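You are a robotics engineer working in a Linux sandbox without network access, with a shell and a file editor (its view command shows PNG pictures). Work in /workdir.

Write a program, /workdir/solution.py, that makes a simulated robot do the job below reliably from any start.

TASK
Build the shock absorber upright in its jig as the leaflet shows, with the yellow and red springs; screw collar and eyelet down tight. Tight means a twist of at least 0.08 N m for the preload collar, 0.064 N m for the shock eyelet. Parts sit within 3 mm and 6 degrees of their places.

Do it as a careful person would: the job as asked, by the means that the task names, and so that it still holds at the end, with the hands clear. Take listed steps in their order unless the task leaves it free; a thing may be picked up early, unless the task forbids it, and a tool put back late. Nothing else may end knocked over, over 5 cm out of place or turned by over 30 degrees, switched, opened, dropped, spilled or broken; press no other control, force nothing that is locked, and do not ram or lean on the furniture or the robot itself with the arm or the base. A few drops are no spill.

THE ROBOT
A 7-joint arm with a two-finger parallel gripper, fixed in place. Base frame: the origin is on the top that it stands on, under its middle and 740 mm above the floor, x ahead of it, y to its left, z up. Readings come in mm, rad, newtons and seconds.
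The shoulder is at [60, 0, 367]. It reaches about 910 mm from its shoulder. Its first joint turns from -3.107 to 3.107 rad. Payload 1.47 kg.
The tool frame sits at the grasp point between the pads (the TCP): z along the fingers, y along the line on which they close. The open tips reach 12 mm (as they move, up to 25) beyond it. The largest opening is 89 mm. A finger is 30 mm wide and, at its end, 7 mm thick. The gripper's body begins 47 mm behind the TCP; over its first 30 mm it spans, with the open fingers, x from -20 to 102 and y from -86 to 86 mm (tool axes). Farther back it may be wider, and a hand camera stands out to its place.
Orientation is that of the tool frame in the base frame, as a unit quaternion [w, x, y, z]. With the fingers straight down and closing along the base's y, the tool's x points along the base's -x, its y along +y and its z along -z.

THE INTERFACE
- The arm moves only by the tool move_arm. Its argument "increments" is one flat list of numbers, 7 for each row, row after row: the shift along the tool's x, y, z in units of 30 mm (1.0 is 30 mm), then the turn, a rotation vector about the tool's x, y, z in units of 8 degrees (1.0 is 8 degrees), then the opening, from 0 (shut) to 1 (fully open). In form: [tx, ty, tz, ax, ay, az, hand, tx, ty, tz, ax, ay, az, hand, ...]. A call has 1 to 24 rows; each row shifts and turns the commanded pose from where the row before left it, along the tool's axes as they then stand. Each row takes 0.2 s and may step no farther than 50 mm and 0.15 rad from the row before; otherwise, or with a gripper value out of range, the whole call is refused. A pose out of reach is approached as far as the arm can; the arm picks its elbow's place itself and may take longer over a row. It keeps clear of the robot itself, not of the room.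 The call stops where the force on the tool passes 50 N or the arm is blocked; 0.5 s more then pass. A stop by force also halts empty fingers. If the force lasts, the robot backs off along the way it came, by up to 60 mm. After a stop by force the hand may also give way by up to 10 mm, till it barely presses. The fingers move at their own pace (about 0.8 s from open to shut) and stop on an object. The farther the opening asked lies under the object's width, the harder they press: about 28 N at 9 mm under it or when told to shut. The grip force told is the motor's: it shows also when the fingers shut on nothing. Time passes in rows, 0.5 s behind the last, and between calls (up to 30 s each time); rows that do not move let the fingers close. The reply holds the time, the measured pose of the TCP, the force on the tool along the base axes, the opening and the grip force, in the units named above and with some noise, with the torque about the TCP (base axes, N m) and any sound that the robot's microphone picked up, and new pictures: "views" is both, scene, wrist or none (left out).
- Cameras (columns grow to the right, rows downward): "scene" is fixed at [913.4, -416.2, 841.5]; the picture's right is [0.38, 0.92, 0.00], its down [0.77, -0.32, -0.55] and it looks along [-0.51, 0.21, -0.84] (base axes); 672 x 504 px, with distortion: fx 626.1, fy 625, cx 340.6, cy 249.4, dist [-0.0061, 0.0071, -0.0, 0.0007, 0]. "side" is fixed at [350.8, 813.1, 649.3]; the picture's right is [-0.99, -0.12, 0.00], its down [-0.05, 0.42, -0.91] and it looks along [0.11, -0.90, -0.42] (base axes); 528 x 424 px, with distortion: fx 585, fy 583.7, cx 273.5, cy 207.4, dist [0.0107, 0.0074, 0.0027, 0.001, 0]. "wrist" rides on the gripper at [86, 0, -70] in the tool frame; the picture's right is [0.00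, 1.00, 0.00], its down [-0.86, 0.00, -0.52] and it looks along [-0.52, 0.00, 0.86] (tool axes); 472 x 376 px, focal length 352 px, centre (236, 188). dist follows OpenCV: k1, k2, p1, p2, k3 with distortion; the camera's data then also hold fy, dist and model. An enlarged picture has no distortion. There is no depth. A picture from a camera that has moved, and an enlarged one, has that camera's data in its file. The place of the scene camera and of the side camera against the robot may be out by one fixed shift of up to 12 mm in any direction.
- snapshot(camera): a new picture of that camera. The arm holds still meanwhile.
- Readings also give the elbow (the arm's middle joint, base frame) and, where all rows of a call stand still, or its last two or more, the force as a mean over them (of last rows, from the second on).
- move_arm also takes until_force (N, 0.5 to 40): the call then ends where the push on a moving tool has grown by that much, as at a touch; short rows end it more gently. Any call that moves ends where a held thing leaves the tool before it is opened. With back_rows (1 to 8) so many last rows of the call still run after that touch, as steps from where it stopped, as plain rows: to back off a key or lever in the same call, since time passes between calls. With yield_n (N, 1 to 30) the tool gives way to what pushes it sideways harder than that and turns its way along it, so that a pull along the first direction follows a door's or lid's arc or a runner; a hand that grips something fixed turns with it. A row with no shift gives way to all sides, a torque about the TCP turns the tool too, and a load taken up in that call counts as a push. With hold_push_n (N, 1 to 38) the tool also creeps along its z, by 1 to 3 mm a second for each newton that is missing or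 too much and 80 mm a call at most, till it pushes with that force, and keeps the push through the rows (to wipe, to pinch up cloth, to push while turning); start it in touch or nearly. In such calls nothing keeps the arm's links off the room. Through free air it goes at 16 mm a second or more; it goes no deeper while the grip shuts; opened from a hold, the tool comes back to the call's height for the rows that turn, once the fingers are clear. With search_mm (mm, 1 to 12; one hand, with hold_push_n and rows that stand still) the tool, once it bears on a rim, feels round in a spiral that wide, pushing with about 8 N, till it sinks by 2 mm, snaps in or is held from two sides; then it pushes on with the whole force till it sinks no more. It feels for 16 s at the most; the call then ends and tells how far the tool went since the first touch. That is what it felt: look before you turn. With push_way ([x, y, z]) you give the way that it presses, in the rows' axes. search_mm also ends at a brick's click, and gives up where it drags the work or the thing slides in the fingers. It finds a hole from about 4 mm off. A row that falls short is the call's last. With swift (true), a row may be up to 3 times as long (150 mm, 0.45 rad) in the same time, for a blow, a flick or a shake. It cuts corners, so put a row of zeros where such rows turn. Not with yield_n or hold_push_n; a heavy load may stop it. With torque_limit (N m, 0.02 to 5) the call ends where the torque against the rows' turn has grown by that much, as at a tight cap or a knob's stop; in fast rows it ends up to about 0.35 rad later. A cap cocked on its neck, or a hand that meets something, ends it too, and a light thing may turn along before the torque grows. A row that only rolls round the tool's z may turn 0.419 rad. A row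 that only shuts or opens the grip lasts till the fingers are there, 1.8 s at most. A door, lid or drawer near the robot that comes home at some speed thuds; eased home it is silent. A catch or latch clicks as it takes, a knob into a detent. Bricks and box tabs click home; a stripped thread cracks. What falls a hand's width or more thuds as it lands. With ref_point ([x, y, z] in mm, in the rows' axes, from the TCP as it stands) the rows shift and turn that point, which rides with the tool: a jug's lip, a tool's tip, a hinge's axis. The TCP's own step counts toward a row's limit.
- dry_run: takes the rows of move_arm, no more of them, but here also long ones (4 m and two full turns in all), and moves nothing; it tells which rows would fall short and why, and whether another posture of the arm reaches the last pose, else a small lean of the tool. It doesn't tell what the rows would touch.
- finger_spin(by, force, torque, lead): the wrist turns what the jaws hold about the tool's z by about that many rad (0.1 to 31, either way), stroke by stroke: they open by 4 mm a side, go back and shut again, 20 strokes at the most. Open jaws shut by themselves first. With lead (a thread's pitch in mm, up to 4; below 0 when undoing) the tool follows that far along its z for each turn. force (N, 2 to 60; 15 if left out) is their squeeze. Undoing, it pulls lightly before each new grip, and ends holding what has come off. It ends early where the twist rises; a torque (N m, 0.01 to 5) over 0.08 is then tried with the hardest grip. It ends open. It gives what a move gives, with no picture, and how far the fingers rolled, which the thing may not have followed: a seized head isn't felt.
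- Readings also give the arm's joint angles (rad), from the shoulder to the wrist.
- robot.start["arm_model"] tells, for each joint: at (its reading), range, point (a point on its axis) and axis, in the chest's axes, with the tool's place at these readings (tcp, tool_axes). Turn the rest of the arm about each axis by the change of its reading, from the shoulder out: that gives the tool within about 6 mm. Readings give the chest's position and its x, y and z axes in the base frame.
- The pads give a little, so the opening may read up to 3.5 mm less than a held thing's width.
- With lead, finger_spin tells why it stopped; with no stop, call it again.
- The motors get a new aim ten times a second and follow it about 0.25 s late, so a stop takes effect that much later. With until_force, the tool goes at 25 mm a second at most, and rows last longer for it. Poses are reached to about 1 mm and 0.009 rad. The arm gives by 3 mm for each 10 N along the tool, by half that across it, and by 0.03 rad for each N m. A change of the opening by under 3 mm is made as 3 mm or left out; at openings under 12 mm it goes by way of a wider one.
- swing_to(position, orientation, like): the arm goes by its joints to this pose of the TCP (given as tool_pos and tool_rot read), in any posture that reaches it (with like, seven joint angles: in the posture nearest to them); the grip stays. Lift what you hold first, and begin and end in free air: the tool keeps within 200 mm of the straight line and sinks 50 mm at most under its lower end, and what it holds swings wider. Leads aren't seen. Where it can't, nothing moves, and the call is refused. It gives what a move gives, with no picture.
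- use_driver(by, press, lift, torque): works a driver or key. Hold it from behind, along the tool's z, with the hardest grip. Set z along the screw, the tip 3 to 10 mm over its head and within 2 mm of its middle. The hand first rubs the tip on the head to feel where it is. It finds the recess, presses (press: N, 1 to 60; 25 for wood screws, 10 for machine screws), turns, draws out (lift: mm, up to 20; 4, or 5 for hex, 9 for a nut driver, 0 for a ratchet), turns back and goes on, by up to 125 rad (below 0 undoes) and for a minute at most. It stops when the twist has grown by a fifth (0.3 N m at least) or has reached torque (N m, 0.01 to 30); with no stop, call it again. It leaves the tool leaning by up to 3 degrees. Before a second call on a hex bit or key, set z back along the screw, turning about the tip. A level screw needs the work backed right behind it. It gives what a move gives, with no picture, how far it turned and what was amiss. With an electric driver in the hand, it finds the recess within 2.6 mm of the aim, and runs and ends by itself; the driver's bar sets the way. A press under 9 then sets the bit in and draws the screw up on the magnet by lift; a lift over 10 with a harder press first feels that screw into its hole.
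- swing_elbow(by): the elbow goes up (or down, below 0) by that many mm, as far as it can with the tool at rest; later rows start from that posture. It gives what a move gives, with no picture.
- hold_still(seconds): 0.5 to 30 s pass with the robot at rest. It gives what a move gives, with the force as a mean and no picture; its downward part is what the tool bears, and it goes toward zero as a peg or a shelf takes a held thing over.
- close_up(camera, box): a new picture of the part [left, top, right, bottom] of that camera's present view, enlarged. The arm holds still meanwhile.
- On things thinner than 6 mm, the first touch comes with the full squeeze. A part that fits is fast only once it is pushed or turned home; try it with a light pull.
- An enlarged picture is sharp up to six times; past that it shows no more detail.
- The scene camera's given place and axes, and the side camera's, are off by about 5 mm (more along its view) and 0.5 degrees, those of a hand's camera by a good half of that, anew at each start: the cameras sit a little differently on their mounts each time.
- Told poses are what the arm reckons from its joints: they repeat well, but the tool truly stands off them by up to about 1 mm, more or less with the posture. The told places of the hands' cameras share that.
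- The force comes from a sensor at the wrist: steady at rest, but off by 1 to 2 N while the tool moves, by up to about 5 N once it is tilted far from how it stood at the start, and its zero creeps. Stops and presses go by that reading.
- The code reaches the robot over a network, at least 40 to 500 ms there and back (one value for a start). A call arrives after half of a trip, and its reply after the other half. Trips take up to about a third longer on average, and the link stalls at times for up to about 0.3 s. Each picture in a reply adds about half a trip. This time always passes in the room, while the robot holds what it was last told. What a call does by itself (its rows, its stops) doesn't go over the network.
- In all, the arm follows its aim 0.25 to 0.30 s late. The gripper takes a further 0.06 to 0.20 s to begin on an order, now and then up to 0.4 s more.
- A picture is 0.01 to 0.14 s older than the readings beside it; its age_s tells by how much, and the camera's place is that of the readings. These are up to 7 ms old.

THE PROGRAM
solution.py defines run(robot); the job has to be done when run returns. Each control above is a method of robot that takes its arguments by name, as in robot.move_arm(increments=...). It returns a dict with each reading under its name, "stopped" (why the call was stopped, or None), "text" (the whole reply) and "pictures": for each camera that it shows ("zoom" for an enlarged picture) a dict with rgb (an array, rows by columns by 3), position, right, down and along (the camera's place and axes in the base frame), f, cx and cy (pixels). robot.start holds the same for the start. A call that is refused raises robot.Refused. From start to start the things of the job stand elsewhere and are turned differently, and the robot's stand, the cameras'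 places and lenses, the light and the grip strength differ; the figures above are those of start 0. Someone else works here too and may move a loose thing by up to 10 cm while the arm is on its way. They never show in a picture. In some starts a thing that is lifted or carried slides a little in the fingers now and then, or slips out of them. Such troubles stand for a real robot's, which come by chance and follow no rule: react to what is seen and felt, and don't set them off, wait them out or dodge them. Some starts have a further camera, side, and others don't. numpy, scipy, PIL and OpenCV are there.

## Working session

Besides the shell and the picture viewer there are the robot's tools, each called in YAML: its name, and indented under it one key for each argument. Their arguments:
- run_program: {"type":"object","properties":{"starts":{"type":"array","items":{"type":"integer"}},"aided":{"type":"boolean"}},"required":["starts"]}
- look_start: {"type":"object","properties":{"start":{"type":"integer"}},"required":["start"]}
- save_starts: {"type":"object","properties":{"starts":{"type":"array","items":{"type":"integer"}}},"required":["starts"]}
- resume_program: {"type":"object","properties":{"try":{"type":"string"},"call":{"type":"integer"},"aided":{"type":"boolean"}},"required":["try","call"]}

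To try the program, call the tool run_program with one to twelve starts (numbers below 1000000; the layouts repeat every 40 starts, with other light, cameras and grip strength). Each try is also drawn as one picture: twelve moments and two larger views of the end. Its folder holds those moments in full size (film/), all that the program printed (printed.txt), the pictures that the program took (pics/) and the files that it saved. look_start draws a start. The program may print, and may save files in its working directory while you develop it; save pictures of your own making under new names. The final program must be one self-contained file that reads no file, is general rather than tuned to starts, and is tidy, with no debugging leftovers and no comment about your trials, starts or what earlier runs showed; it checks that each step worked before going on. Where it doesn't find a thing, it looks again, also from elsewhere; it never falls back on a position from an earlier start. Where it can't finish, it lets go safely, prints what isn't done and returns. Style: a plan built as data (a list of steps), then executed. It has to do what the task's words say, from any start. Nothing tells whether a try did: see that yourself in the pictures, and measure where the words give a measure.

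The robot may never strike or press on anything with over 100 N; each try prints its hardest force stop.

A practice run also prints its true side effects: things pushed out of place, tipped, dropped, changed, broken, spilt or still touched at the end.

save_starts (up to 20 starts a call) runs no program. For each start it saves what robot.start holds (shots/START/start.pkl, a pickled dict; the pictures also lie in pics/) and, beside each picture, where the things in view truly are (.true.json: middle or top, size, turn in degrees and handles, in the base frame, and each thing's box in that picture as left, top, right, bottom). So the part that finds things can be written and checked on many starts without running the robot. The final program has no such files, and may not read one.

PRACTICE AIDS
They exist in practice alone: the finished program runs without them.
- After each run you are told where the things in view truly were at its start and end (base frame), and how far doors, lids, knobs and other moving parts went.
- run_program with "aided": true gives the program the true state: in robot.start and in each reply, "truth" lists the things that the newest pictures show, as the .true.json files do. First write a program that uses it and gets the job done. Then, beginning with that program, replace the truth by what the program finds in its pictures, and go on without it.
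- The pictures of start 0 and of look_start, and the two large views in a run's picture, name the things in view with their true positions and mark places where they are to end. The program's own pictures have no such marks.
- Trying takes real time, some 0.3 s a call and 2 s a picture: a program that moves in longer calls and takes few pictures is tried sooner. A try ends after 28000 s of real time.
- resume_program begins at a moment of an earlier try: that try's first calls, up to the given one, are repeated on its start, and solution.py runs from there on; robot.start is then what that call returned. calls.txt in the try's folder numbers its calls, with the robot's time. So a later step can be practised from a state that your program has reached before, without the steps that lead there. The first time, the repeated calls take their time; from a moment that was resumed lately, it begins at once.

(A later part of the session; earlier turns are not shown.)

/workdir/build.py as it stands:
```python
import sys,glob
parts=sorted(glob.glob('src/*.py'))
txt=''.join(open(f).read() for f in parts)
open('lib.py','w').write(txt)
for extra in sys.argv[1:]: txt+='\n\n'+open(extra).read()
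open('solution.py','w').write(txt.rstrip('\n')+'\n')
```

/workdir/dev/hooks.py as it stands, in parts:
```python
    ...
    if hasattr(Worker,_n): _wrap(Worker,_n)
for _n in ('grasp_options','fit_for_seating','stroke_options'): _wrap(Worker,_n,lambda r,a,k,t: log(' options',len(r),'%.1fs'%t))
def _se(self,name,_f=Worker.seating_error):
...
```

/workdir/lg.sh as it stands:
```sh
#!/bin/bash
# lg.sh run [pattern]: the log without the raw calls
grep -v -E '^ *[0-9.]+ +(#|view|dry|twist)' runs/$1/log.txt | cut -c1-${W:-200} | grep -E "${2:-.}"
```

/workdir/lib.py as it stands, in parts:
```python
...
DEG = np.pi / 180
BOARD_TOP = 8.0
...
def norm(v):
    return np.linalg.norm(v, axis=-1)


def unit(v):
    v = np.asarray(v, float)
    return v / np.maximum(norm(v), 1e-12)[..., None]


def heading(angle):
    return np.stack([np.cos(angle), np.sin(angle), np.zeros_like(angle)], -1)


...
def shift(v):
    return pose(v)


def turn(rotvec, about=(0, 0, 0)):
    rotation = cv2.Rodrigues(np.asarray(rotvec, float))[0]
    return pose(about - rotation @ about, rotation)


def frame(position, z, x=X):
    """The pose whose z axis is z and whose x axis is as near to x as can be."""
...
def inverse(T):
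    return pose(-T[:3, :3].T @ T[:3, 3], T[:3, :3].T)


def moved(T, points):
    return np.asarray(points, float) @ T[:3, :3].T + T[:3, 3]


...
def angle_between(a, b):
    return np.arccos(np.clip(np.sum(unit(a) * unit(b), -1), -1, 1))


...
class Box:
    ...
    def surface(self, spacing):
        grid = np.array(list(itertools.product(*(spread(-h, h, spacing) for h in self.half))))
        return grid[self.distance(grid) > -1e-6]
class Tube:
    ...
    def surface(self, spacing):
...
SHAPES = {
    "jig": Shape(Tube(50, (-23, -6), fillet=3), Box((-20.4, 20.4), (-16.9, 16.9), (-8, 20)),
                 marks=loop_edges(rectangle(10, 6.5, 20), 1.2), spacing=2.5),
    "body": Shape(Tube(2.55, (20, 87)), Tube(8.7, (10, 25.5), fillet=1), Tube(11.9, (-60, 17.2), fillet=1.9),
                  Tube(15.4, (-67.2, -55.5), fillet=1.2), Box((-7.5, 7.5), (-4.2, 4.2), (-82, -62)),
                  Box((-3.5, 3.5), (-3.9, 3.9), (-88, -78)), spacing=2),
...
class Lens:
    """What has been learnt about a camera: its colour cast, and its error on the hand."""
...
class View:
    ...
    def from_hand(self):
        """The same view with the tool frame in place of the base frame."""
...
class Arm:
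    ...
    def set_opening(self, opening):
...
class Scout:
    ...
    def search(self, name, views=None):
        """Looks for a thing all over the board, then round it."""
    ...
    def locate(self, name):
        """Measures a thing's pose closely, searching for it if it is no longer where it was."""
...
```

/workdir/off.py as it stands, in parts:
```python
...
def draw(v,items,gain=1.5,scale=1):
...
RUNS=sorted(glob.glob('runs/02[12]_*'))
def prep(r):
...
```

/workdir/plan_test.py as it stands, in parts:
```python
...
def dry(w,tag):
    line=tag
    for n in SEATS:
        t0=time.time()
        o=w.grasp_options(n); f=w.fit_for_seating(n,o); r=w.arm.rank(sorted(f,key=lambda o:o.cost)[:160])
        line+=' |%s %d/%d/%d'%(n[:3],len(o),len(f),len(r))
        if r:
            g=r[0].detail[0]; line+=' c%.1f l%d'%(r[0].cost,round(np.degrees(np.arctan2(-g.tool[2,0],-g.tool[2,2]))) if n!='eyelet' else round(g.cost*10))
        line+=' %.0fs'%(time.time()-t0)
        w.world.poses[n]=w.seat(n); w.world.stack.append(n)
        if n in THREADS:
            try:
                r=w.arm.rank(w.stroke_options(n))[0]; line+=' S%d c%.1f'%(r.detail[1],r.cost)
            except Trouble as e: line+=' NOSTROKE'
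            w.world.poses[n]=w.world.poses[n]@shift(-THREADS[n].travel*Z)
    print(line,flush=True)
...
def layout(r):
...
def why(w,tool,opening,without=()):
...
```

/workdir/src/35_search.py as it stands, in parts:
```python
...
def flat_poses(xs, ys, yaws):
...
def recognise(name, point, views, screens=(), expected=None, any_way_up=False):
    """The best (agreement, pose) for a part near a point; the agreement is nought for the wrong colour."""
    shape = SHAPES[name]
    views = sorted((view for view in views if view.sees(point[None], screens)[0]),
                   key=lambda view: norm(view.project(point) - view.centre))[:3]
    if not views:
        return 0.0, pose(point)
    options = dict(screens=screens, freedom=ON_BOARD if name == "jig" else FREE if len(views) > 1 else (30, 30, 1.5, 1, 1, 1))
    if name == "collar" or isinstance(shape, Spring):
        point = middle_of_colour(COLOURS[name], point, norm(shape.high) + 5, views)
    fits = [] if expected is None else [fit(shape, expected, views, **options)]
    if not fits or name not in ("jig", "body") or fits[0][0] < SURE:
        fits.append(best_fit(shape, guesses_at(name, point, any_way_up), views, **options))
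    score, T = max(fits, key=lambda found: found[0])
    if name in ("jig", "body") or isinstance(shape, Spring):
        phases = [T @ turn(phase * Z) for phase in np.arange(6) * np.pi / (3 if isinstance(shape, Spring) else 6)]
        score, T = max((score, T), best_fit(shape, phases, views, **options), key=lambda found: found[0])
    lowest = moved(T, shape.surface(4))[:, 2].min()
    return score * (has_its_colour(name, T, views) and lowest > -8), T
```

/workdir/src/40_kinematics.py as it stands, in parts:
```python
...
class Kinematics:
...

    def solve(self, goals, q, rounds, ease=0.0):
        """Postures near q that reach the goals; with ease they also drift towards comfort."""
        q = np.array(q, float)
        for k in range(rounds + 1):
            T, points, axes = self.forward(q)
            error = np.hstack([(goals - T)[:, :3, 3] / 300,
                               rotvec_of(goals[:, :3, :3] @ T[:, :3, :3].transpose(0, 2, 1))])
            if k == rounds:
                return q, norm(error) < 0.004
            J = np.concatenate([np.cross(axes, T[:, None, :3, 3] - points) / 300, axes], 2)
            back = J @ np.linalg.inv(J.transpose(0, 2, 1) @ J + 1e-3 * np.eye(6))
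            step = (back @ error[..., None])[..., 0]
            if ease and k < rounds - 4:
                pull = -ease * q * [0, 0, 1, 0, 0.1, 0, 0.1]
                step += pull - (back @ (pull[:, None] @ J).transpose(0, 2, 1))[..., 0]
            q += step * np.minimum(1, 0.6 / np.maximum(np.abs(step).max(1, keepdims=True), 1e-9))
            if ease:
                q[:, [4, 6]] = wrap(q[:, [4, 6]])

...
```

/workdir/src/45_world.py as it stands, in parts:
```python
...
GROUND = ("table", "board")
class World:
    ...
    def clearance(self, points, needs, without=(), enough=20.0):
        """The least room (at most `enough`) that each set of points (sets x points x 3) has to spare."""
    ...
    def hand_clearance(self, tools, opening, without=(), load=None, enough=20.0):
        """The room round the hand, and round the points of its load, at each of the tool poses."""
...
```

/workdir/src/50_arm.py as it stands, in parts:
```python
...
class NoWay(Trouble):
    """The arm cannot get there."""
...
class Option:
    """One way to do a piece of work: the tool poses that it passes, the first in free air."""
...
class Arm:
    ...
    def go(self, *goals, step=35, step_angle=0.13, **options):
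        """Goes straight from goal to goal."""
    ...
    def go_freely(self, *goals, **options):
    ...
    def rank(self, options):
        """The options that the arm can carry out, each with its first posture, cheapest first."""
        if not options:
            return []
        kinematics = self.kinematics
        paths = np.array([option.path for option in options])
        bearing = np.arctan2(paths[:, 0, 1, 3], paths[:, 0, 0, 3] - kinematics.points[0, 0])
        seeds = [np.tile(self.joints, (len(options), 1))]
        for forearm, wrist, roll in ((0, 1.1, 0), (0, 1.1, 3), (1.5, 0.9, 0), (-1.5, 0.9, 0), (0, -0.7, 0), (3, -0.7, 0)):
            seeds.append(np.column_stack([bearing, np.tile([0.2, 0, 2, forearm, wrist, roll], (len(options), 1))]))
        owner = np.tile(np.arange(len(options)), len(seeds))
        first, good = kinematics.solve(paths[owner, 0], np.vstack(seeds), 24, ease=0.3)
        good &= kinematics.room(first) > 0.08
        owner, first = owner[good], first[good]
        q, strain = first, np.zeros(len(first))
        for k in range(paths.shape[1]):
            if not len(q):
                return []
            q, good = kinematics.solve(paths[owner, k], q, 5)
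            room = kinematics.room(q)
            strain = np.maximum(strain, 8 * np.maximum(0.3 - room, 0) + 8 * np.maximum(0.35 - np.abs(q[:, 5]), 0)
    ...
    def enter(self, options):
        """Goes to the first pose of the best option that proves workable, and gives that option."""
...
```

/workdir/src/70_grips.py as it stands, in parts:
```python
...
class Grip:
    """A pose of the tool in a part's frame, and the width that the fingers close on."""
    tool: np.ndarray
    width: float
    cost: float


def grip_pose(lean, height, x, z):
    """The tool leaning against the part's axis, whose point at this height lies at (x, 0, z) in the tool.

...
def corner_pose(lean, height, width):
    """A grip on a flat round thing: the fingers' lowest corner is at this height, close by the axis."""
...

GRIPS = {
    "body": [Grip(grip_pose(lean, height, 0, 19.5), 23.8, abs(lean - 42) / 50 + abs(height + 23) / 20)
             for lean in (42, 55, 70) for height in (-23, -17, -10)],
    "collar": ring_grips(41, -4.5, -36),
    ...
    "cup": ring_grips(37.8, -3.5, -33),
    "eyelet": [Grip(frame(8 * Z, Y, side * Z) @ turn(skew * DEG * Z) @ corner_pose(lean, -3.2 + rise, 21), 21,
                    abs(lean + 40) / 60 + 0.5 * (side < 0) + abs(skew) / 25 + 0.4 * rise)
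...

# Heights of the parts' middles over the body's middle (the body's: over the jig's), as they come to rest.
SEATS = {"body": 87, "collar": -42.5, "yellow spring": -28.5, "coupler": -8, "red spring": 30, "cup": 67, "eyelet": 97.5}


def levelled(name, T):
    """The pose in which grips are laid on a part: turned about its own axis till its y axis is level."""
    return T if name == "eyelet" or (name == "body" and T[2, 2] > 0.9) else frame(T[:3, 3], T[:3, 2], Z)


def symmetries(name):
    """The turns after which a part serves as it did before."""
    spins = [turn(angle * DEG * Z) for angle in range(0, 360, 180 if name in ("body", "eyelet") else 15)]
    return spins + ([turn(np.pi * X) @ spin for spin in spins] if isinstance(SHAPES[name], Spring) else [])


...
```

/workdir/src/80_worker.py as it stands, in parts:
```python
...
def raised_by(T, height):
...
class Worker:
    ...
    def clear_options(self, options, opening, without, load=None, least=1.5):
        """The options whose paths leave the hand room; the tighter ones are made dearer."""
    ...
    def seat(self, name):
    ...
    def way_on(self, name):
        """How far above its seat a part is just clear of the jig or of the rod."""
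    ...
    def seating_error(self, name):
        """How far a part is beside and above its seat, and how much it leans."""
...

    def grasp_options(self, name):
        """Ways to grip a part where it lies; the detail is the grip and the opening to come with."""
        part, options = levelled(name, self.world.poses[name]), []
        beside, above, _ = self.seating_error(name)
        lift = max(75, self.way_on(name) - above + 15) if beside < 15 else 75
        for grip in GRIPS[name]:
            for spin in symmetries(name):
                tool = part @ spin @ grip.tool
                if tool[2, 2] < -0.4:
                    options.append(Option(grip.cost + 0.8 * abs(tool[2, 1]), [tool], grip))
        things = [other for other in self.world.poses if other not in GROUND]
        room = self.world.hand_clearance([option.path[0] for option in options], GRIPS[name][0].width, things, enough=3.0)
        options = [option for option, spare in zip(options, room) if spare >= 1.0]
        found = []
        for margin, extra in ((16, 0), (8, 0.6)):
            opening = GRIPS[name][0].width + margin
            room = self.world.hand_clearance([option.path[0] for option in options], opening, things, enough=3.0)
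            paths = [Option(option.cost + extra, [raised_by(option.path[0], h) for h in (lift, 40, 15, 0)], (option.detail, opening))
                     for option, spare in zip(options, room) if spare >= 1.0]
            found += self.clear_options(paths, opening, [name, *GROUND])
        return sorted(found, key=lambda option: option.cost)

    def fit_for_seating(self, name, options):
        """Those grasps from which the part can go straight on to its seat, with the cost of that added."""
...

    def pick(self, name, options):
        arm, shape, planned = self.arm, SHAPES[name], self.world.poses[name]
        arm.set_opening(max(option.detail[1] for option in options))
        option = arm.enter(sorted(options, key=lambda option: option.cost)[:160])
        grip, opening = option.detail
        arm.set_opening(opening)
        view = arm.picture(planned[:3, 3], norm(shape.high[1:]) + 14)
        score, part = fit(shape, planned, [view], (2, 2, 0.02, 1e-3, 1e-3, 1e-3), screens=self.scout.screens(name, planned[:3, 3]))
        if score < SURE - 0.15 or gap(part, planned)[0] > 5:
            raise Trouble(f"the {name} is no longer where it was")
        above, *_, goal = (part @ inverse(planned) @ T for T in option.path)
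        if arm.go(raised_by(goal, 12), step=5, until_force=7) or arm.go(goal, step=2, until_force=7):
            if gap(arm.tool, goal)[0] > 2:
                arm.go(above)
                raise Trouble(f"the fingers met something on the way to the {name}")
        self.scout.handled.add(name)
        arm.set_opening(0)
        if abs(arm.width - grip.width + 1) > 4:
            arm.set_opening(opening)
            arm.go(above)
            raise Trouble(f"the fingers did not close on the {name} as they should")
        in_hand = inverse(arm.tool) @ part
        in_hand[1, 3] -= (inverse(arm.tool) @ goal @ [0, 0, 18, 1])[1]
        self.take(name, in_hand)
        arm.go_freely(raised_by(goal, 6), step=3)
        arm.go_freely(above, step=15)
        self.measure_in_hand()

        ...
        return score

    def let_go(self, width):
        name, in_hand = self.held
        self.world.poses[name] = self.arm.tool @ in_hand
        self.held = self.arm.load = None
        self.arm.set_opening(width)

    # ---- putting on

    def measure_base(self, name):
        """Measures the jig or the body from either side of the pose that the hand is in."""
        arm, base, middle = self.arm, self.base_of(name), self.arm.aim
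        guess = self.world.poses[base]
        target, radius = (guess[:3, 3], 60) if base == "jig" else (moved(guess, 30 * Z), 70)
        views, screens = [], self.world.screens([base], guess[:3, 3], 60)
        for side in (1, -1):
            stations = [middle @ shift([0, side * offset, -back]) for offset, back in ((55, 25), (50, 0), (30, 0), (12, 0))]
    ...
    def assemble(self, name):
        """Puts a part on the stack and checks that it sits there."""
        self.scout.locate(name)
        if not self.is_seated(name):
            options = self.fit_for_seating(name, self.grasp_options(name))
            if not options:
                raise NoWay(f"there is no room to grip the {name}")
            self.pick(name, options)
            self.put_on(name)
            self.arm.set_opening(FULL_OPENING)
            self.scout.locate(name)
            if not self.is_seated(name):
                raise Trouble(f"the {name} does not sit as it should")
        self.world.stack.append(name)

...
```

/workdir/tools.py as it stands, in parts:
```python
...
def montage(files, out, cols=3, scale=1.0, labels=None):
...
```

View /workdir/tmp/m.png

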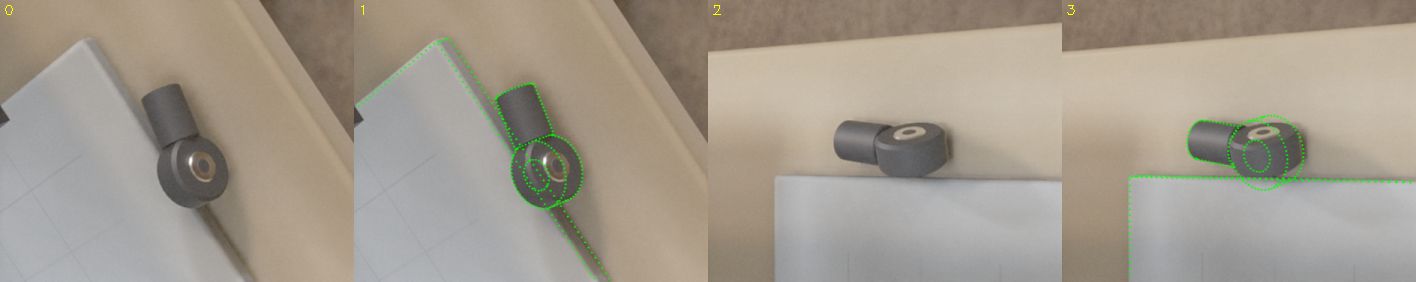

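```bash
cd /workdir; python3 - <<'E'
s=open('src/35_search.py').read()
s=s.replace('if name in ("jig", "body") or isinstance(shape, Spring):\n        phases','if name in ("jig", "body", "eyelet") or isinstance(shape, Spring):\n        phases')
open('src/35_search.py','w').write(s)

s=open('src/40_kinematics.py').read()
s=s.replace('''    def solve(self, goals, q, rounds, ease=0.0):
        """Postures near q that reach the goals; with ease they also drift towards comfort."""''','''    def solve(self, goals, q, rounds, swivel=None):
        """Postures near q that reach the goals; with a swivel they also drift towards that turn of the upper arm."""''')
s=s.replace('''            if ease and k < rounds - 4:
                pull = -ease * q * [0, 0, 1, 0, 0.1, 0, 0.1]
''','''            if swivel is not None and k < rounds - 4:
                pull = -0.3 * q * [0, 0, 1, 0, 0.1, 0, 0.1]
                pull[:, 2] += 0.3 * swivel
''')
s=s.replace('''            if ease:
''','''            if swivel is not None:
''')
open('src/40_kinematics.py','w').write(s)

s=open('src/50_arm.py').read()
s=s.replace('''        owner = np.tile(np.arange(len(options)), len(seeds))
        first, good = kinematics.solve(paths[owner, 0], np.vstack(seeds), 24, ease=0.3)
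''','''        swivels = (0, 0.6, -0.6) if len(options) <= 50 else (0,)
        owner = np.tile(np.arange(len(options)), len(seeds) * len(swivels))
        first, good = kinematics.solve(paths[owner, 0], np.vstack(seeds * len(swivels)), 24,
                                       np.repeat(swivels, len(seeds) * len(options)))
''')
open('src/50_arm.py','w').write(s)

s=open('src/70_grips.py').read()
s=s.replace('''    """A pose of the tool in a part's frame, and the width that the fingers close on."""
    tool: np.ndarray
    width: float
    cost: float
''','''    """A pose of the tool in a part's frame, and the width that the fingers close on.

    For a level grip the frame is first turned about the part's axis till its x axis points up."""
    tool: np.ndarray
    width: float
    cost: float
    level: bool = True
''')
s=s.replace('''    "body": [Grip(grip_pose(lean, height, 0, 19.5), 23.8, abs(lean - 42) / 50 + abs(height + 23) / 20)
             for lean in (42, 55, 70) for height in (-23, -17, -10)],''','''    "body": [Grip(grip_pose(lean, height, 0, 19.5), 23.8, abs(lean - 42) / 50 + abs(height + 25) / 30)
             for lean in (42, 50, 60, 75) for height in (-27, -25, -23, -21, -10)],''')
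i=s.index('    "eyelet": [Grip'); j=s.index('}\n\n# Heights')
s=s[:i]+'    "eyelet": eyelet_grips(),\n'+s[j:]
s=s.replace('''GRIPS = {''','''def eyelet_grips():
    across_the_head = [Grip(frame(8 * Z, Y, side * Z) @ turn(skew * DEG * Z) @ corner_pose(lean, rise - 3.2, 21), 21,
                            abs(lean + 40) / 60 + 0.5 * (side < 0) + abs(skew) / 20 + 0.4 * rise, level=False)
                       for side in (1, -1) for lean in (-40, -25, 0, 20) for skew in (0, -25, 25) for rise in (0, 1.5)]
    end_to_end = [Grip(frame([0, 0, 0], -X, side * Y) @ turn(lean * DEG * Y) @ shift([-x, 0, -depth]), 37,
                       1 + abs(x) / 20 + (depth - 20) / 5)
                  for side in (1, -1) for lean, x in ((0, 0), (0, 9), (0, -9), (25, 9), (-25, -9)) for depth in (20, 23)]
    return across_the_head + end_to_end


GRIPS = {''')
i=s.index('def levelled'); j=s.index('def symmetries')
s=s[:i]+s[j:]
open('src/70_grips.py','w').write(s)

s=open('src/80_worker.py').read()
i=s.index('    def grasp_options'); j=s.index('    def pick(')
s=s[:i]+'''    def ways_to_grip(self, name, grip):
        """Ways to come down on a part with a grip; the detail is the grip and the opening to come with."""
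        world, part = self.world, self.world.poses[name]
        beside, above, _ = self.seating_error(name)
        lift = max(75, self.way_on(name) - above + 15) if beside < 15 else 75
        laid_on = frame(part[:3, 3], part[:3, 2], Z) if grip.level and not (name == "body" and beside < 15) else part
        tools = np.array([laid_on @ spin @ grip.tool for spin in symmetries(name)])
        things = [other for other in world.poses if other not in GROUND]
        tools = tools[(tools[:, 2, 2] < -0.4) & (world.hand_clearance(tools, grip.width, things, enough=2.0) > 0.7)]
        load = moved(inverse(grip.tool) @ inverse(laid_on) @ part, SHAPES[name].surface(6))
        found = []
        for margin, slanted, extra in ((16, False, 0), (8, False, 0.6), (16, True, 0.8), (8, True, 1.4)):
            opening = grip.width + margin
            options = [Option(grip.cost + extra + 0.8 * abs(tool[2, 1]),
                              [shift(way * (-tool[:3, 2] if slanted else Z)) @ tool for way in (lift, 45, 14, 0)], (grip, opening))
                       for tool in tools[world.hand_clearance(tools, opening, things, enough=2.0) > 0.7]]
            for option in self.clear_options(options, opening, [name, *GROUND], least=1.0):
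                if not slanted or world.hand_clearance(option.path[:3], opening, [name], load, 2.0).min() > 0:
                    found.append(option)
            if len(found) > len(tools) / 3:
                break
        return found

    def grasp_options(self, name, next_options):
        """Good ways to grip a part from which `next_options` can go on, with the cost of that added."""
        found, best = [], np.inf
        for grip in sorted(GRIPS[name], key=lambda grip: grip.cost):
            if grip.cost > best - 0.9:
                break
            options = self.arm.rank(self.ways_to_grip(name, grip))
            if options:
                in_hand = inverse(options[0].path[-1]) @ self.world.poses[name]
                for onward in self.arm.rank(next_options(name, in_hand, grip.width))[:1]:
                    found += [replace(option, cost=option.cost + onward.cost) for option in options]
                    best = min(best, options[0].cost + onward.cost)
        return sorted(found, key=lambda option: option.cost)[:40]

'''+s[j:]
s=s.replace('''        option = arm.enter(sorted(options, key=lambda option: option.cost)[:160])''','''        option = arm.enter(options)''')
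s=s.replace('''        above, *_, goal = (part @ inverse(planned) @ T for T in option.path)
        if arm.go(raised_by(goal, 12), step=5, until_force=7) or''','''        above, _, near, goal = (part @ inverse(planned) @ T for T in option.path)
        if arm.go(near, step=5, until_force=7) or''')
s=s.replace('''        arm.go_freely(raised_by(goal, 6), step=3)
''','''        arm.go_freely(near, step=4)
''')
s=s.replace('''            options = self.fit_for_seating(name, self.grasp_options(name))
            if not options:
                raise NoWay(f"there is no room to grip the {name}")
            self.pick(name, options)
''','''            options = self.grasp_options(name, self.seating_options)
            if not options:
                self.pick(name, self.grasp_options(name, self.resting_options))
                self.set_down()
                self.scout.locate(name)
                options = self.grasp_options(name, self.seating_options)
            self.pick(name, options)
''')
s=s.replace('''        arm, shape, planned = self.arm, SHAPES[name], self.world.poses[name]
''','''        arm, shape, planned = self.arm, SHAPES[name], self.world.poses[name]
        if not options:
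            raise NoWay(f"there is no room to grip the {name}")
''')
s=s.replace('''    # ---- putting on
''','''    # ---- setting down on the board

    def free_spots(self, name):
        """Places on the board with much room round them and within easy reach."""
        grid = flat_poses(np.arange(-230, 231, 20), np.arange(-100, 101, 20), [0.0])[:, :3, 3] + BOARD_TOP * Z
        spots = moved(self.world.poses["board"], grid)
        room = self.world.clearance(spots[:, None] + [[0, 0, 12], [0, 0, 70]], np.zeros(2), [name, *GROUND], 110.0)
        return spots[np.argsort(np.abs(norm(spots[:, :2]) - 470) / 8 - room)[[0, 6]]]

    def resting_options(self, name, part_in_hand, width):
        """Ways to set the held part down on a free spot, as nearly upright (or flat) as the grip allows."""
        points, options = moved(part_in_hand, SHAPES[name].surface(3)), []
        for spot, lean, bearing in itertools.product(self.free_spots(name), range(-60, 61, 4), range(0, 360, 45)):
            tool = frame(spot, -Z, heading(bearing * DEG)) @ turn(lean * DEG * Y)
            part, placed = tool @ part_in_hand, moved(tool, points)
            tool = shift([*(spot - part[:3, 3])[:2], BOARD_TOP - placed[:, 2].min()]) @ tool
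            upright = angle_between(part[:3, 2], Z)
            amiss = abs(upright - np.pi / 2) if name in ("body", "eyelet") else upright
            if isinstance(SHAPES[name], Spring):
                amiss = min(upright, np.pi - upright, abs(upright - np.pi / 2) + 0.1)
            options.append(Option(4 * amiss + abs(lean) / 200, [raised_by(tool, 75), raised_by(tool, 15), tool]))
        options.sort(key=lambda option: option.cost)
        for first in range(0, len(options), 48):
            batch = self.clear_options(options[first:first + 48], width + 14, [name], least=0.3)
            if batch:
                return batch
        return []

    def set_down(self):
        arm, width = self.arm, self.arm.width
        above, near, goal = arm.enter(self.resting_options(*self.held, width)).path
        arm.go(near, step=5, until_force=5) or arm.go(raised_by(goal, -2), step=2, until_force=4)
        self.let_go(width + 14)
        arm.go_freely(above, step=15)

    # ---- putting on
''')
open('src/80_worker.py','w').write(s)
s=open('plan_test.py').read()
s=s.replace('''o=w.grasp_options(n); f=w.fit_for_seating(n,o); r=w.arm.rank(sorted(f,key=lambda o:o.cost)[:160])
        line+=' |%s %d/%d/%d'%(n[:3],len(o),len(f),len(r))''','''r=w.grasp_options(n,w.seating_options)
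        line+=' |%s %d'%(n[:3],len(r))
        if not r: r=w.grasp_options(n,w.resting_options); line+=' STAGE %d'%len(r)''')
open('plan_test.py','w').write(s)
s=open('dev/hooks.py').read()
s=s.replace("'grasp_options','fit_for_seating',","'grasp_options',")
open('dev/hooks.py','w').write(s)
E
python3 build.py dev/hooks.py; python3 - <<'E'
import sys; sys.path.insert(0,'/workdir')
from off import *
GT=pickle.load(open('tmp/gt.pkl','rb'))
for r in RUNS:
    V,lens,T,B,J=prep(r); s,P=recognise('eyelet',GT[r]['eyelet'][:3,3],[v for v in V if v.tag.startswith('eyelet')],(),GT[r]['eyelet']); GT[r]['eyelet']=P
    print(r[-7:],round(s,2),P[2,:3].round(2),end='; ')
pickle.dump(GT,open('tmp/gt.pkl','wb'))
E
./par.sh plan_test.py
```

```text
start16 0.75 [-0.02  1.   -0.1 ]; _start3 0.87 [ 0.9 -0.4  0.2]; start40 0.88 [ 0.  -1.  -0.1]; start41 0.94 [ 0.    1.   -0.09]; start48 0.9 [ 0.01 -1.   -0.09]; start49 0.91 [-0.01 -1.   -0.1 ]; start52 0.92 [ 0.  -1.  -0.1]; start53 0.89 [-0.01  1.   -0.1 ]; start60 0.94 [ 0.   -1.   -0.09]; start66 0.91 [-0.01 -1.   -0.1 ]; start67 0.92 [-0.    1.   -0.09]; start72 0.9 [ 0.03  0.95 -0.32]; start74 0.86 [ 0.    0.99 -0.16]; start76 0.87 [ 0.    1.   -0.09]; 16 |bod 12 c1.9 l42 1s |col 12 c0.8 l-36 0s S120 c0.6 |yel 20 c0.4 l-33 0s |cou 3 c1.1 l-40 1s |red 20 c0.3 l-33 0s |cup 19 c0.8 l-33 0s |eye 1 c1.4 l2 0s S180 c0.9
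 0 |bod 13 c1.9 l50 1s |col 18 c1.4 l-36 1s S120 c0.5 |yel 24 c0.8 l-33 1s |cou 30 c1.2 l-40 2s |red 19 c1.1 l-33 1s |cup 39 c1.1 l-33 1s |eye 2 c1.2 l0 0s S180 c0.9
 8 |bod 8 c1.9 l42 1s |col 8 c0.8 l-36 0s S120 c0.6 |yel 13 c0.5 l-33 0s |cou 18 c0.9 l-33 1s |red 14 c1.8 l45 3s |cup 19 c0.7 l-33 0s |eye 1 c0.5 l0 0s S180 c0.4
12 |bod 13 c1.9 l42 1s |col 14 c1.1 l-36 0s S120 c0.6 |yel 17 c0.7 l-33 1s |cou 40 c1.0 l-40 1s |red 1 c1.8 l75 1s |cup 24 c0.8 l-33 1s |eye 9 c2.8 l7 1s S180 c0.5
20 |bod 10 c2.1 l50 1s |col 11 c1.0 l-36 0s S120 c0.6 |yel 19 c0.6 l-33 1s |cou 27 c1.0 l-40 1s |red 1 c1.5 l45 0s |cup 24 c0.8 l-33 1s |eye 2 c1.5 l7 0s S180 c1.0
27 |bod 13 c1.8 l42 1s |col 9 c1.2 l-36 1s S120 c0.6 |yel 17 c0.4 l-33 1s |cou 5 c0.9 l-33 0s |red 24 c0.2 l-33 0s |cup 11 c0.9 l-33 0s |eye 1 c0.5 l0 0s S180 c0.4
34 |bod 11 c1.9 l42 1s |col 40 c1.7 l-36 2s S120 c0.6 |yel 13 c1.1 l-33 1s |cou 36 c1.3 l-40 1s |red 24 c0.8 l-33 1s |cup 23 c1.3 l-33 1s |eye 7 c2.6 l2 1s S180 c0.5
 3 |bod 11 c2.1 l50 1s |col 23 c1.4 l-36 1s S120 c0.7 |yel 10 c1.0 l-33 0s |cou 40 c1.7 l-40 2s |red 24 c0.6 l-33 1s |cup 40 c1.6 l-33 2s |eye 0 STAGE 0 0s S180 c0.9
 1 |bod 10 c1.9 l42 1s |col 9 c0.9 l-36 1s S120 c0.5 |yel 24 c0.5 l-33 1s |cou 14 c1.0 l-33 1s |red 19 c0.8 l-33 1s |cup 24 c0.6 l-33 1s |eye 1 c0.7 l0 0s S180 c1.5
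 9 |bod 12 c1.9 l42 1s |col 14 c1.0 l-36 1s S120 c0.6 |yel 14 c0.6 l-33 1s |cou 32 c1.0 l-40 1s |red 18 c1.9 l75 2s |cup 24 c0.8 l-33 1s |eye 3 c1.5 l2 0s S180 c1.4
13 |bod 8 c1.9 l50 1s |col 16 c0.9 l-36 1s S120 c0.5 |yel 17 c0.5 l-33 1s |cou 5 c1.0 l-33 0s |red 18 c0.5 l-33 0s |cup 6 c0.7 l-33 0s |eye 1 c0.5 l0 0s S180 c1.1
26 |bod 9 c2.0 l42 1s |col 12 c0.9 l-36 0s S120 c0.6 |yel 23 c0.4 l-33 1s |cou 12 c1.0 l-33 0s |red 15 c0.3 l-33 0s |cup 21 c0.6 l-33 1s |eye 4 c2.2 l7 1s S180 c2.3
32 |bod 10 c1.7 l42 1s |col 21 c0.7 l-36 0s S120 c0.5 |yel 14 c0.4 l-33 1s |cou 21 c0.9 l-33 0s |red 15 c0.9 l-33 0s |cup 24 c0.9 l-33 0s |eye 1 c0.8 l0 0s S180 c0.9
36 |bod 11 c1.4 l42 1s |col 12 c0.9 l-36 1s S120 c0.5 |yel 13 c0.4 l-33 1s |cou 18 c1.0 l-33 1s |red 0 STAGE 0 4s |cup 5 c0.7 l-33 0s |eye 1 c0.5 l0 0s S180 c0.3
```

```bash
cd /workdir; cat > tmp/i.py <<'E'
import sys; sys.path.insert(0,'.')
from plan_test import *
w=layout('runs/021_start3'); P=w.world.poses['eyelet']; print(np.round(inverse(w.world.poses['board'])@P,2)); L=frame(P[:3,3],P[:3,2],Z)
for g in GRIPS['eyelet']:
    if g.level:
        t=L@g.tool; o=w.ways_to_grip('eyelet',g); print(round(g.cost,2),np.round(t[:3,2],2),np.round(t[:3,0],2),why(w,t,45,['eyelet']),len(o),len(w.arm.rank(o)))
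w=layout('runs/022_start76')
for g in GRIPS['red spring'][4:]:
    o=w.ways_to_grip('red spring',g); print(round(g.cost,2),len(o),len(w.arm.rank(o)),[[len(w.arm.rank([Option(0,[T])])) for T in x.path] for x in o])
E
python3 tmp/i.py
```

```text
[[ 2.3000e-01  2.0000e-02 -9.7000e-01  2.3522e+02]
 [ 3.8000e-01  9.2000e-01  1.1000e-01 -1.6011e+02]
 [ 9.0000e-01 -4.0000e-01  2.0000e-01  1.0150e+01]
 [ 0.0000e+00  0.0000e+00  0.0000e+00  1.0000e+00]]
1.0 [ 0.2  -0.02 -0.98] [-0.11 -0.99  0.  ] {'table': 0.4, 'stand': -23.4, 'board': -2.3} 0 0
1.6 [ 0.2  -0.02 -0.98] [-0.11 -0.99  0.  ] {'table': 3.4, 'stand': -22.6, 'board': -2.7} 0 0
1.45 [ 0.2  -0.02 -0.98] [-0.11 -0.99  0.  ] {'table': 0.4, 'stand': -18.6, 'board': 3.1} 0 0
2.05 [ 0.2  -0.02 -0.98] [-0.11 -0.99  0.  ] {'table': 3.4, 'stand': -18.5, 'board': 5.9} 0 0
1.45 [ 0.2  -0.02 -0.98] [-0.11 -0.99  0.  ] {'table': 0.4, 'stand': -23.4, 'board': -3.3} 0 0
2.05 [ 0.2  -0.02 -0.98] [-0.11 -0.99  0.  ] {'table': 3.4, 'stand': -22.6, 'board': -3.9} 0 0
1.45 [ 0.13 -0.44 -0.89] [-0.18 -0.89  0.41] {'table': -9.3, 'stand': 8.8, 'board': 5.2} 0 0
2.05 [ 0.13 -0.44 -0.89] [-0.18 -0.89  0.41] {'table': -6.6, 'board': 6.5} 0 0
1.45 [ 0.22  0.4  -0.89] [-0.01 -0.91 -0.41] {'table': -9.3, 'stand': -23.9, 'board': -3.9} 0 0
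2.05 [ 0.22  0.4  -0.89] [-0.01 -0.91 -0.41] {'table': -6.6, 'stand': -23.7, 'board': -3.7} 0 0
1.0 [ 0.2  -0.02 -0.98] [0.11 0.99 0.  ] {'table': 0.4, 'stand': -23.4, 'board': -2.3} 0 0
1.6 [ 0.2  -0.02 -0.98] [0.11 0.99 0.  ] {'table': 3.4, 'stand': -22.6, 'board': -2.7} 0 0
1.45 [ 0.2  -0.02 -0.98] [0.11 0.99 0.  ] {'table': 0.4, 'stand': -23.4, 'board': -3.3} 0 0
2.05 [ 0.2  -0.02 -0.98] [0.11 0.99 0.  ] {'table': 3.4, 'stand': -22.6, 'board': -3.9} 0 0
1.45 [ 0.2  -0.02 -0.98] [0.11 0.99 0.  ] {'table': 0.4, 'stand': -18.6, 'board': 3.1} 0 0
2.05 [ 0.2  -0.02 -0.98] [0.11 0.99 0.  ] {'table': 3.4, 'stand': -18.5, 'board': 5.9} 0 0
1.45 [ 0.22  0.4  -0.89] [0.01 0.91 0.41] {'table': -9.3, 'stand': -23.9, 'board': -3.9} 0 0
2.05 [ 0.22  0.4  -0.89] [0.01 0.91 0.41] {'table': -6.6, 'stand': -23.7, 'board': -3.7} 0 0
1.45 [ 0.13 -0.44 -0.89] [ 0.18  0.89 -0.41] {'table': -9.3, 'stand': 3.4, 'board': 5.2} 0 0
2.05 [ 0.13 -0.44 -0.89] [ 0.18  0.89 -0.41] {'table': -6.6, 'stand': 6.4, 'board': 6.5} 0 0
0.79 0 0 []
0.7 0 0 []
0.89 0 0 []
0.8 0 0 []
0.99 0 0 []
0.9 0 0 []
1.09 0 0 []
1.0 0 0 []
1.69 0 0 []
1.6 0 0 []
1.59 0 0 []
1.5 0 0 []
1.51 0 0 []
1.41 0 0 []
```

```bash
cd /workdir; python3 - <<'E'
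s=open('src/70_grips.py').read()
i=s.index('    end_to_end = ['); j=s.index('    return across_the_head')
s=s[:i]+'''    end_to_end = [Grip(frame([0, 0, 0], X, side * Y) @ corner_pose(lean, rise - 5, 37) @ shift(-x * X), 37,
                       1 + abs(x) / 20 + 0.3 * rise)
                  for side in (1, -1) for lean, x in ((0, 0), (0, 9), (0, -9), (20, 0), (-20, 0), (-35, 0), (-50, 0))
                  for rise in (0, 2)]
'''+s[j:]
open('src/70_grips.py','w').write(s)
s=open('src/80_worker.py').read()
i=s.index('    def ways_to_grip'); j=s.index('    def pick(')
s=s[:i]+'''    def on_the_stack(self, name):
        return self.seating_error(name)[0] < 15

    def lift_for(self, name):
        """How far a part has to be lifted to be clear of what is round it."""
        return max(75, self.way_on(name) - self.seating_error(name)[1] + 15) if self.on_the_stack(name) else 75

    def ways_to_grip(self, name, grip):
        """Ways to come down on a part with a grip; the detail is the grip and the opening to come with."""
        world, part = self.world, self.world.poses[name]
        if grip.level and not (name == "body" and self.on_the_stack(name)):
            part = frame(part[:3, 3], part[:3, 2], Z)
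        tools = np.array([part @ spin @ grip.tool for spin in symmetries(name)])
        things = [other for other in world.poses if other not in GROUND]
        tools = tools[(tools[:, 2, 2] < -0.4) & (world.hand_clearance(tools, grip.width, things, enough=2.0) > 0.7)]
        found, heights = [], (self.lift_for(name), 45, 14, 0)
        for margin, slanted, extra in ((16, False, 0), (8, False, 0.6), (16, True, 0.8), (8, True, 1.4)):
            opening = grip.width + margin
            options = [Option(grip.cost + extra + 0.8 * abs(tool[2, 1]),
                              [shift(h * (-tool[:3, 2] if slanted else Z)) @ tool for h in heights], (grip, opening))
                       for tool in tools[world.hand_clearance(tools, opening, things, enough=2.0) > 0.7]]
            found += self.clear_options(options, opening, [name, *GROUND], least=1.0)
            if len(found) > len(tools) / 3:
                break
        return found

    def way_out(self, name, tool, width):
        """A shift by which the gripped part can be lifted without brushing anything, or None."""
        load = moved(inverse(tool) @ self.world.poses[name], SHAPES[name].surface(6))
        if self.on_the_stack(name):
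            return self.lift_for(name) * self.seat(name)[:3, 2]
        for way in [Z, *(Z + slope * heading(bearing * DEG) for slope in (0.5, 1.2) for bearing in range(0, 360, 45))]:
            tools = [shift(height * way) @ tool for height in (14, 26, 40, 55, 75)]
            if self.world.hand_clearance(tools, width, [name], load, 3.0).min() > (0.5 if way is Z else 2.5):
                return 75 * way
        return None

    def grasp_options(self, name, next_options):
        """Good ways to grip a part from which `next_options` can go on, with the cost of that added."""
        found, best = [], np.inf
        for grip in sorted(GRIPS[name], key=lambda grip: grip.cost):
            if grip.cost > best - 0.9:
                break
            options = [option for option in self.arm.rank(self.ways_to_grip(name, grip))[:8]
                       if self.way_out(name, option.path[-1], grip.width) is not None]
            if options:
                in_hand = inverse(options[0].path[-1]) @ self.world.poses[name]
                for onward in self.arm.rank(next_options(name, in_hand, grip.width))[:1]:
                    found += [replace(option, cost=option.cost + onward.cost) for option in options]
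                    best = min(best, options[0].cost + onward.cost)
        return sorted(found, key=lambda option: option.cost)[:30]

'''+s[j:]
s=s.replace('''        grip, opening = option.detail
        arm.set_opening(opening)
''','''        grip, opening = option.detail
        way_out = self.way_out(name, option.path[-1], grip.width)
        arm.set_opening(opening)
''')
s=s.replace('''        arm.go_freely(near, step=4)
        arm.go_freely(above, step=15)
''','''        arm.go_freely(shift(12 * unit(way_out)) @ goal, step=4)
        arm.go_freely(shift(way_out) @ goal, step=15)
''')
open('src/80_worker.py','w').write(s)
E
python3 build.py dev/hooks.py; cat > tmp/i.py <<'E'
import sys; sys.path.insert(0,'.')
from plan_test import *
for r in ('021_start3','022_start76'): dry(layout('runs/'+r),r)
E
python3 tmp/i.py
```

```text
021_start3 |bod 11 c2.1 l50 1s |col 8 c1.4 l-36 2s S120 c0.7 |yel 8 c1.0 l-33 1s |cou 30 c1.7 l-40 3s |red 8 c0.6 l-33 1s |cup 30 c1.6 l-33 2s |eye 0 STAGE 2 c3.6 l16 3s S180 c0.9
022_start76 |bod 11 c1.4 l42 1s |col 8 c0.9 l-36 1s S120 c0.5 |yel 8 c0.4 l-33 1s |cou 8 c1.0 l-33 1s |red 6 c2.8 l60 4s |cup 5 c0.7 l-33 0s |eye 1 c0.5 l0 0s S180 c0.3
```

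run_program:
  starts: [7,0]
  aided: true

```text
start 7: the program ran to its end; ended at 350 s after 281 calls; force stops 0; side effects: none; picture: runs/024_start7/film.png
truly, at the start (base frame, mm): shock body middle [628.0, 236.0, 26.0], turned -90.0 degrees; short spring middle [630.0, 13.0, 26.0], turned -22.0 degrees; spring coupler middle [428.0, 284.0, 15.0], turned 99.0 degrees; long red spring middle [266.0, 299.0, 43.0], turned -175.0 degrees; spring cup middle [308.0, 32.0, 15.0], turned 102.0 degrees; preload collar middle [546.0, 100.0, 15.0], turned 36.0 degrees; shock eyelet middle [272.0, 213.0, 14.0], turned 49.0 degrees; shock kit board middle [450.0, 160.0, 12.0], turned 180.0 degrees; long green spring middle [240.0, 100.0, 43.0], turned 180.0 degrees; shock jig middle [450.0, 125.0, 28.0], turned 180.0 degrees
truly, at the end (base frame, mm): shock body middle [450.0, 125.0, 115.0], turned 0.0 degrees; short spring middle [630.0, 13.0, 26.0], turned -22.0 degrees; spring coupler middle [428.0, 284.0, 15.0], turned 99.0 degrees; long red spring middle [266.0, 299.0, 43.0], turned -175.0 degrees; spring cup middle [308.0, 32.0, 15.0], turned 102.0 degrees; preload collar middle [450.0, 125.0, 73.0], turned 49.0 degrees; shock eyelet middle [272.0, 213.0, 14.0], turned 49.0 degrees; shock leaflet middle [371.0, -166.0, 133.0], turned 173.0 degrees; long green spring middle [240.0, 100.0, 43.0], turned 180.0 degrees; shock jig middle [450.0, 125.0, 28.0], turned 180.0 degrees; shock kit board middle [450.0, 160.0, 12.0], turned 180.0 degrees
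put the preload collar on: the collar is nowhere to be seen
put the preload collar on: the collar is nowhere to be seen
put the preload collar on: the collar is nowhere to be seen
Not done: put the preload collar on; screw the preload collar down tight; put the yellow spring on; put the spring coupler on; put the red spring on; put the spring cup on; put the eyelet on; screw the eyelet down tight; take the hand away

start 0: the program ran to its end; ended at 543 s after 337 calls; force stops 0; side effects: none; picture: runs/024_start0/film.png
truly, at the start (base frame, mm): shock body middle [611.0, -348.0, 26.0], turned -135.0 degrees; short spring middle [549.0, -159.0, 22.0], turned 127.0 degrees; spring coupler middle [521.0, -379.0, 15.0], turned 79.0 degrees; long red spring middle [282.0, -91.0, 43.0], turned 162.0 degrees; spring cup middle [402.0, -98.0, 15.0], turned 169.0 degrees; preload collar middle [220.0, -268.0, 15.0], turned -121.0 degrees; shock eyelet middle [540.0, -220.0, 14.0], turned -114.0 degrees; long green spring middle [240.0, -170.0, 43.0], turned 135.0 degrees; shock kit board middle [431.0, -276.0, 12.0], turned 135.0 degrees; shock jig middle [407.0, -300.0, 28.0], turned 135.0 degrees
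truly, at the end (base frame, mm): shock body middle [407.0, -300.0, 115.0], turned 135.0 degrees; short spring middle [549.0, -159.0, 22.0], turned 127.0 degrees; spring coupler middle [521.0, -379.0, 15.0], turned 79.0 degrees; long red spring middle [282.0, -91.0, 43.0], turned 162.0 degrees; spring cup middle [402.0, -97.0, 15.0], turned 169.0 degrees; preload collar middle [407.0, -300.0, 73.0], turned -60.0 degrees; shock eyelet middle [540.0, -220.0, 14.0], turned -114.0 degrees; shock leaflet middle [150.0, -481.0, 133.0], turned 128.0 degrees; long green spring middle [240.0, -170.0, 43.0], turned 135.0 degrees; shock jig middle [407.0, -300.0, 28.0], turned 135.0 degrees; shock kit board middle [431.0, -276.0, 12.0], turned 135.0 degrees
check the wrist camera against the jig: the wrist camera's views of the jig do not agree
check the wrist camera against the jig: the wrist camera's views of the jig do not agree
put the preload collar on: the collar is nowhere to be seen
put the preload collar on: the collar is nowhere to be seen
put the preload collar on: the collar is nowhere to be seen
Not done: put the preload collar on; screw the preload collar down tight; put the yellow spring on; put the spring coupler on; put the red spring on; put the spring cup on; put the eyelet on; screw the eyelet down tight; take the hand away
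```

```bash
cd /workdir; W=230 ./lg.sh 024_start7 | sed -n '/assemble:body/,$p' | head -48; W=150 ./lg.sh 024_start0 | head -12
cat > fv.py <<'E'
"""fv.py run pattern [first count]: draws logged fits on their views."""
import sys; sys.path.insert(0,'.')
from off import *
import re
def fits(run):
    F=[]
    with open(run+'/fits.pkl','rb') as f:
        while True:
            try: F.append(pickle.load(f))
            except EOFError: return F
def views(run):
    V,_=load(run); D={}
    for v in V:
        v.lens=Lens(); v.lens.gain=v.d['gain']; v.lens.error=v.d['error']; D[v.number]=v
    return D
if __name__=='__main__':
    run='runs/'+sys.argv[1]; D=views(run); F=[f for f in fits(run) if re.search(sys.argv[2],'%s %s %s %.1f'%(f['kind'],f['name'],f['tag'],f['clock']))]
    a=int(sys.argv[3]) if len(sys.argv)>3 else 0; n=int(sys.argv[4]) if len(sys.argv)>4 else 8
    ims,labs=[],[]
    for f in F[a:a+n]:
        for k in f['views']:
            v=D[k].from_hand() if f['hand'] else D[k]
            ims.append(draw(v,[(SHAPES[f['name']],f['T'])],1.8)); labs.append('%.0f %s %.2f v%d'%(f['clock'],f['name'],f['score'],k))
    ims,labs=ims[:12],labs[:12]
    montage(ims,'tmp/m.png',min(4,len(ims)),0.8 if len(ims)>3 else 1,labs)
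E
python3 fv.py 024_start7 'fit|rec collar conf' 0 10
```

```text
  53.0 >> assemble:body
  53.0 >> confirm:body
  77.0  rec body 0.73 [626.6, 236.9, 25.2] ax[-1.0, 0.001, 0.006] yaw87.2 0.7s  TRUE [628.0, 236.0, 26.0] tilt90 yaw-90.0
  77.0 >> grasp_options:body
  77.0  options 5 0.5s
  77.0 >> pick:body
  84.8  entered cost 1.64 of 5 last [639.2, 236.8, 38.2] ax[0.739, -0.001, -0.674] yaw-0.1 x [0.67, -0.0, 0.74] [(0.07, 42), 39.8]
  85.9  fit body 0.74 [627.8, 235.9, 25.2] ax[-1.0, 0.0, 0.006] yaw87.2 d [1.19, -0.98, -0.0] r [-0.0, 0.0, 0.07]  TRUE [628.0, 236.0, 26.0] tilt90 yaw-90.0
  95.7 >> measure_in_hand:
  95.7  fit body 0.81 [-18.7, -0.1, 0.4] ax[-0.689, -0.002, -0.725] yaw-10.0 d [-0.59, -0.11, 0.67] r [-0.39, 1.7, -0.28]  TRUE [628.0, 236.0, 101.0] tilt90 yaw-91.0
  95.7 >> put_on:body
 102.1  entered cost 0.38 of 2 last [434.3, 127.5, 101.4] ax[0.684, -0.085, -0.725] yaw173.1 x [-0.72, 0.09, -0.69] []
 102.1 >> measure_base:body
 107.6  fit jig 0.91 [450.1, 124.3, 28.6] ax[-0.001, 0.001, 1.0] yaw-0.3 d [2.09, -1.43, 0.53] r [-0.04, -0.04, -0.59]  TRUE [450.0, 125.0, 28.0] tilt0 yaw180.0
 108.5 >> measure_in_hand:
 108.5  fit body 0.81 [-19.3, -0.4, 0.9] ax[-0.702, -0.007, -0.713] yaw-9.5 d [-0.6, -0.28, 0.51] r [0.15, 1.0, 0.56]  TRUE [449.0, 124.0, 153.0] tilt1 yaw0.0
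 120.6 >> confirm:body
 128.8  rec body 0.72 [448.4, 125.3, 115.9] ax[0.008, -0.008, 1.0] yaw-150.0 0.7s  TRUE [450.0, 125.0, 115.0] tilt0 yaw1.0
 128.8  seating body beside 1.8 above 0.3 lean 0.7
 128.8 >> assemble:collar
 128.8 >> confirm:collar
 137.5  rec collar 0.89 [545.0, 100.3, 14.4] ax[0.01, -0.013, 1.0] yaw1.9 0.6s  TRUE [546.0, 100.0, 15.0] tilt0 yaw36.0
 137.5 >> grasp_options:collar
 137.5  options 8 0.6s
 137.5 >> pick:collar
 142.9  entered cost 1.03 of 8 last [547.6, 103.2, 38.6] ax[-0.361, -0.46, -0.811] yaw-126.2 x [-0.48, -0.65, 0.58] [(0.0, -36), 57]
 143.9  fit collar 0.85 [544.5, 100.5, 14.4] ax[0.01, -0.013, 1.0] yaw1.9 d [-0.5, 0.13, -0.0] r [0.01, -0.01, -0.0]  TRUE [546.0, 100.0, 15.0] tilt0 yaw36.0
 153.7 >> measure_in_hand:
 153.7  fit collar 0.91 [-12.4, 0.1, 23.3] ax[0.6, 0.007, -0.8] yaw-122.7 d [-0.83, 0.08, 0.46] r [0.53, -0.86, 0.4]  TRUE [544.0, 101.0, 89.0] tilt0 yaw36.0
 153.7 >> put_on:collar
 157.4  entered cost 0.42 of 24 last [450.2, 129.0, 98.5] ax[-0.258, -0.538, -0.803] yaw-113.5 x [-0.32, -0.74, 0.6] []
 157.4 >> measure_base:collar
 162.1  fit body 0.57 [448.6, 126.0, 115.9] ax[-0.0, -0.004, 1.0] yaw-150.0 d [0.22, 0.71, -0.01] r [-0.23, -0.47, -0.0]  TRUE [450.0, 125.0, 115.0] tilt0 yaw1.0
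 163.1 >> measure_in_hand:
 163.1  fit collar 0.90 [-13.1, 0.3, 23.8] ax[0.607, 0.006, -0.794] yaw-122.6 d [-0.67, 0.13, 0.47] r [-0.07, -0.56, -0.05]  TRUE [449.0, 125.0, 226.0] tilt1 yaw49.0
 184.0 >> confirm:collar
 190.6  rec collar 0.00 [448.5, 125.4, 71.4] ax[0.0, 0.0, 1.0] yaw0.0 0.0s  TRUE [450.0, 125.0, 73.0] tilt0 yaw49.0
 190.6 >> search:collar
 238.8 !! search the collar is nowhere to be seen
 238.8 !! assemble the collar is nowhere to be seen
 238.8 >> assemble:collar
 238.8 >> confirm:collar
 247.7  rec collar 0.00 [448.5, 125.4, 71.4] ax[0.0, 0.0, 1.0] yaw0.0 0.0s  TRUE [450.0, 125.0, 73.0] tilt0 yaw49.0
 247.7 >> search:collar
 294.7 !! search the collar is nowhere to be seen
 294.7 !! assemble the collar is nowhere to be seen
 294.7 >> assemble:collar
 294.7 >> confirm:collar
   0.0 >> find_bench:
   3.4 >> calibrate_camera:
   8.6  rec jig 0.82 [406.5, -300.1, 28.0] ax[0.0, 0.0, 1.0] yaw134.1 0.6s  TRUE [407.0, -300.0, 28.0] tilt0 yaw135.0
  43.0 !! calibrate_camera the wrist camera's views of the jig do not agree
  43.0 >> calibrate_camera:
  47.4  rec jig 0.73 [405.6, -299.5, 28.0] ax[-0.0, 0.0, 1.0] yaw135.1 0.6s  TRUE [407.0, -300.0, 28.0] tilt0 yaw135.0
  47.4  rec jig 0.18 [257.6, -208.3, 28.0] ax[0.0, 0.0, 1.0] yaw103.5 0.5s  TRUE [407.0, -300.0, 28.0] tilt0 yaw135.0
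  83.4 !! calibrate_camera the wrist camera's views of the jig do not agree
  83.4 >> calibrate_camera:
  87.7  rec jig 0.71 [405.6, -299.5, 28.0] ax[-0.0, 0.0, 1.0] yaw-44.7 0.6s  TRUE [407.0, -300.0, 28.0] tilt0 yaw135.0
  87.7  rec jig 0.16 [270.7, -186.8, 28.0] ax[-0.0, -0.0, 1.0] yaw-2.9 0.6s  TRUE [407.0, -300.0, 28.0] tilt0 yaw135.0
 123.7 >> survey:
```

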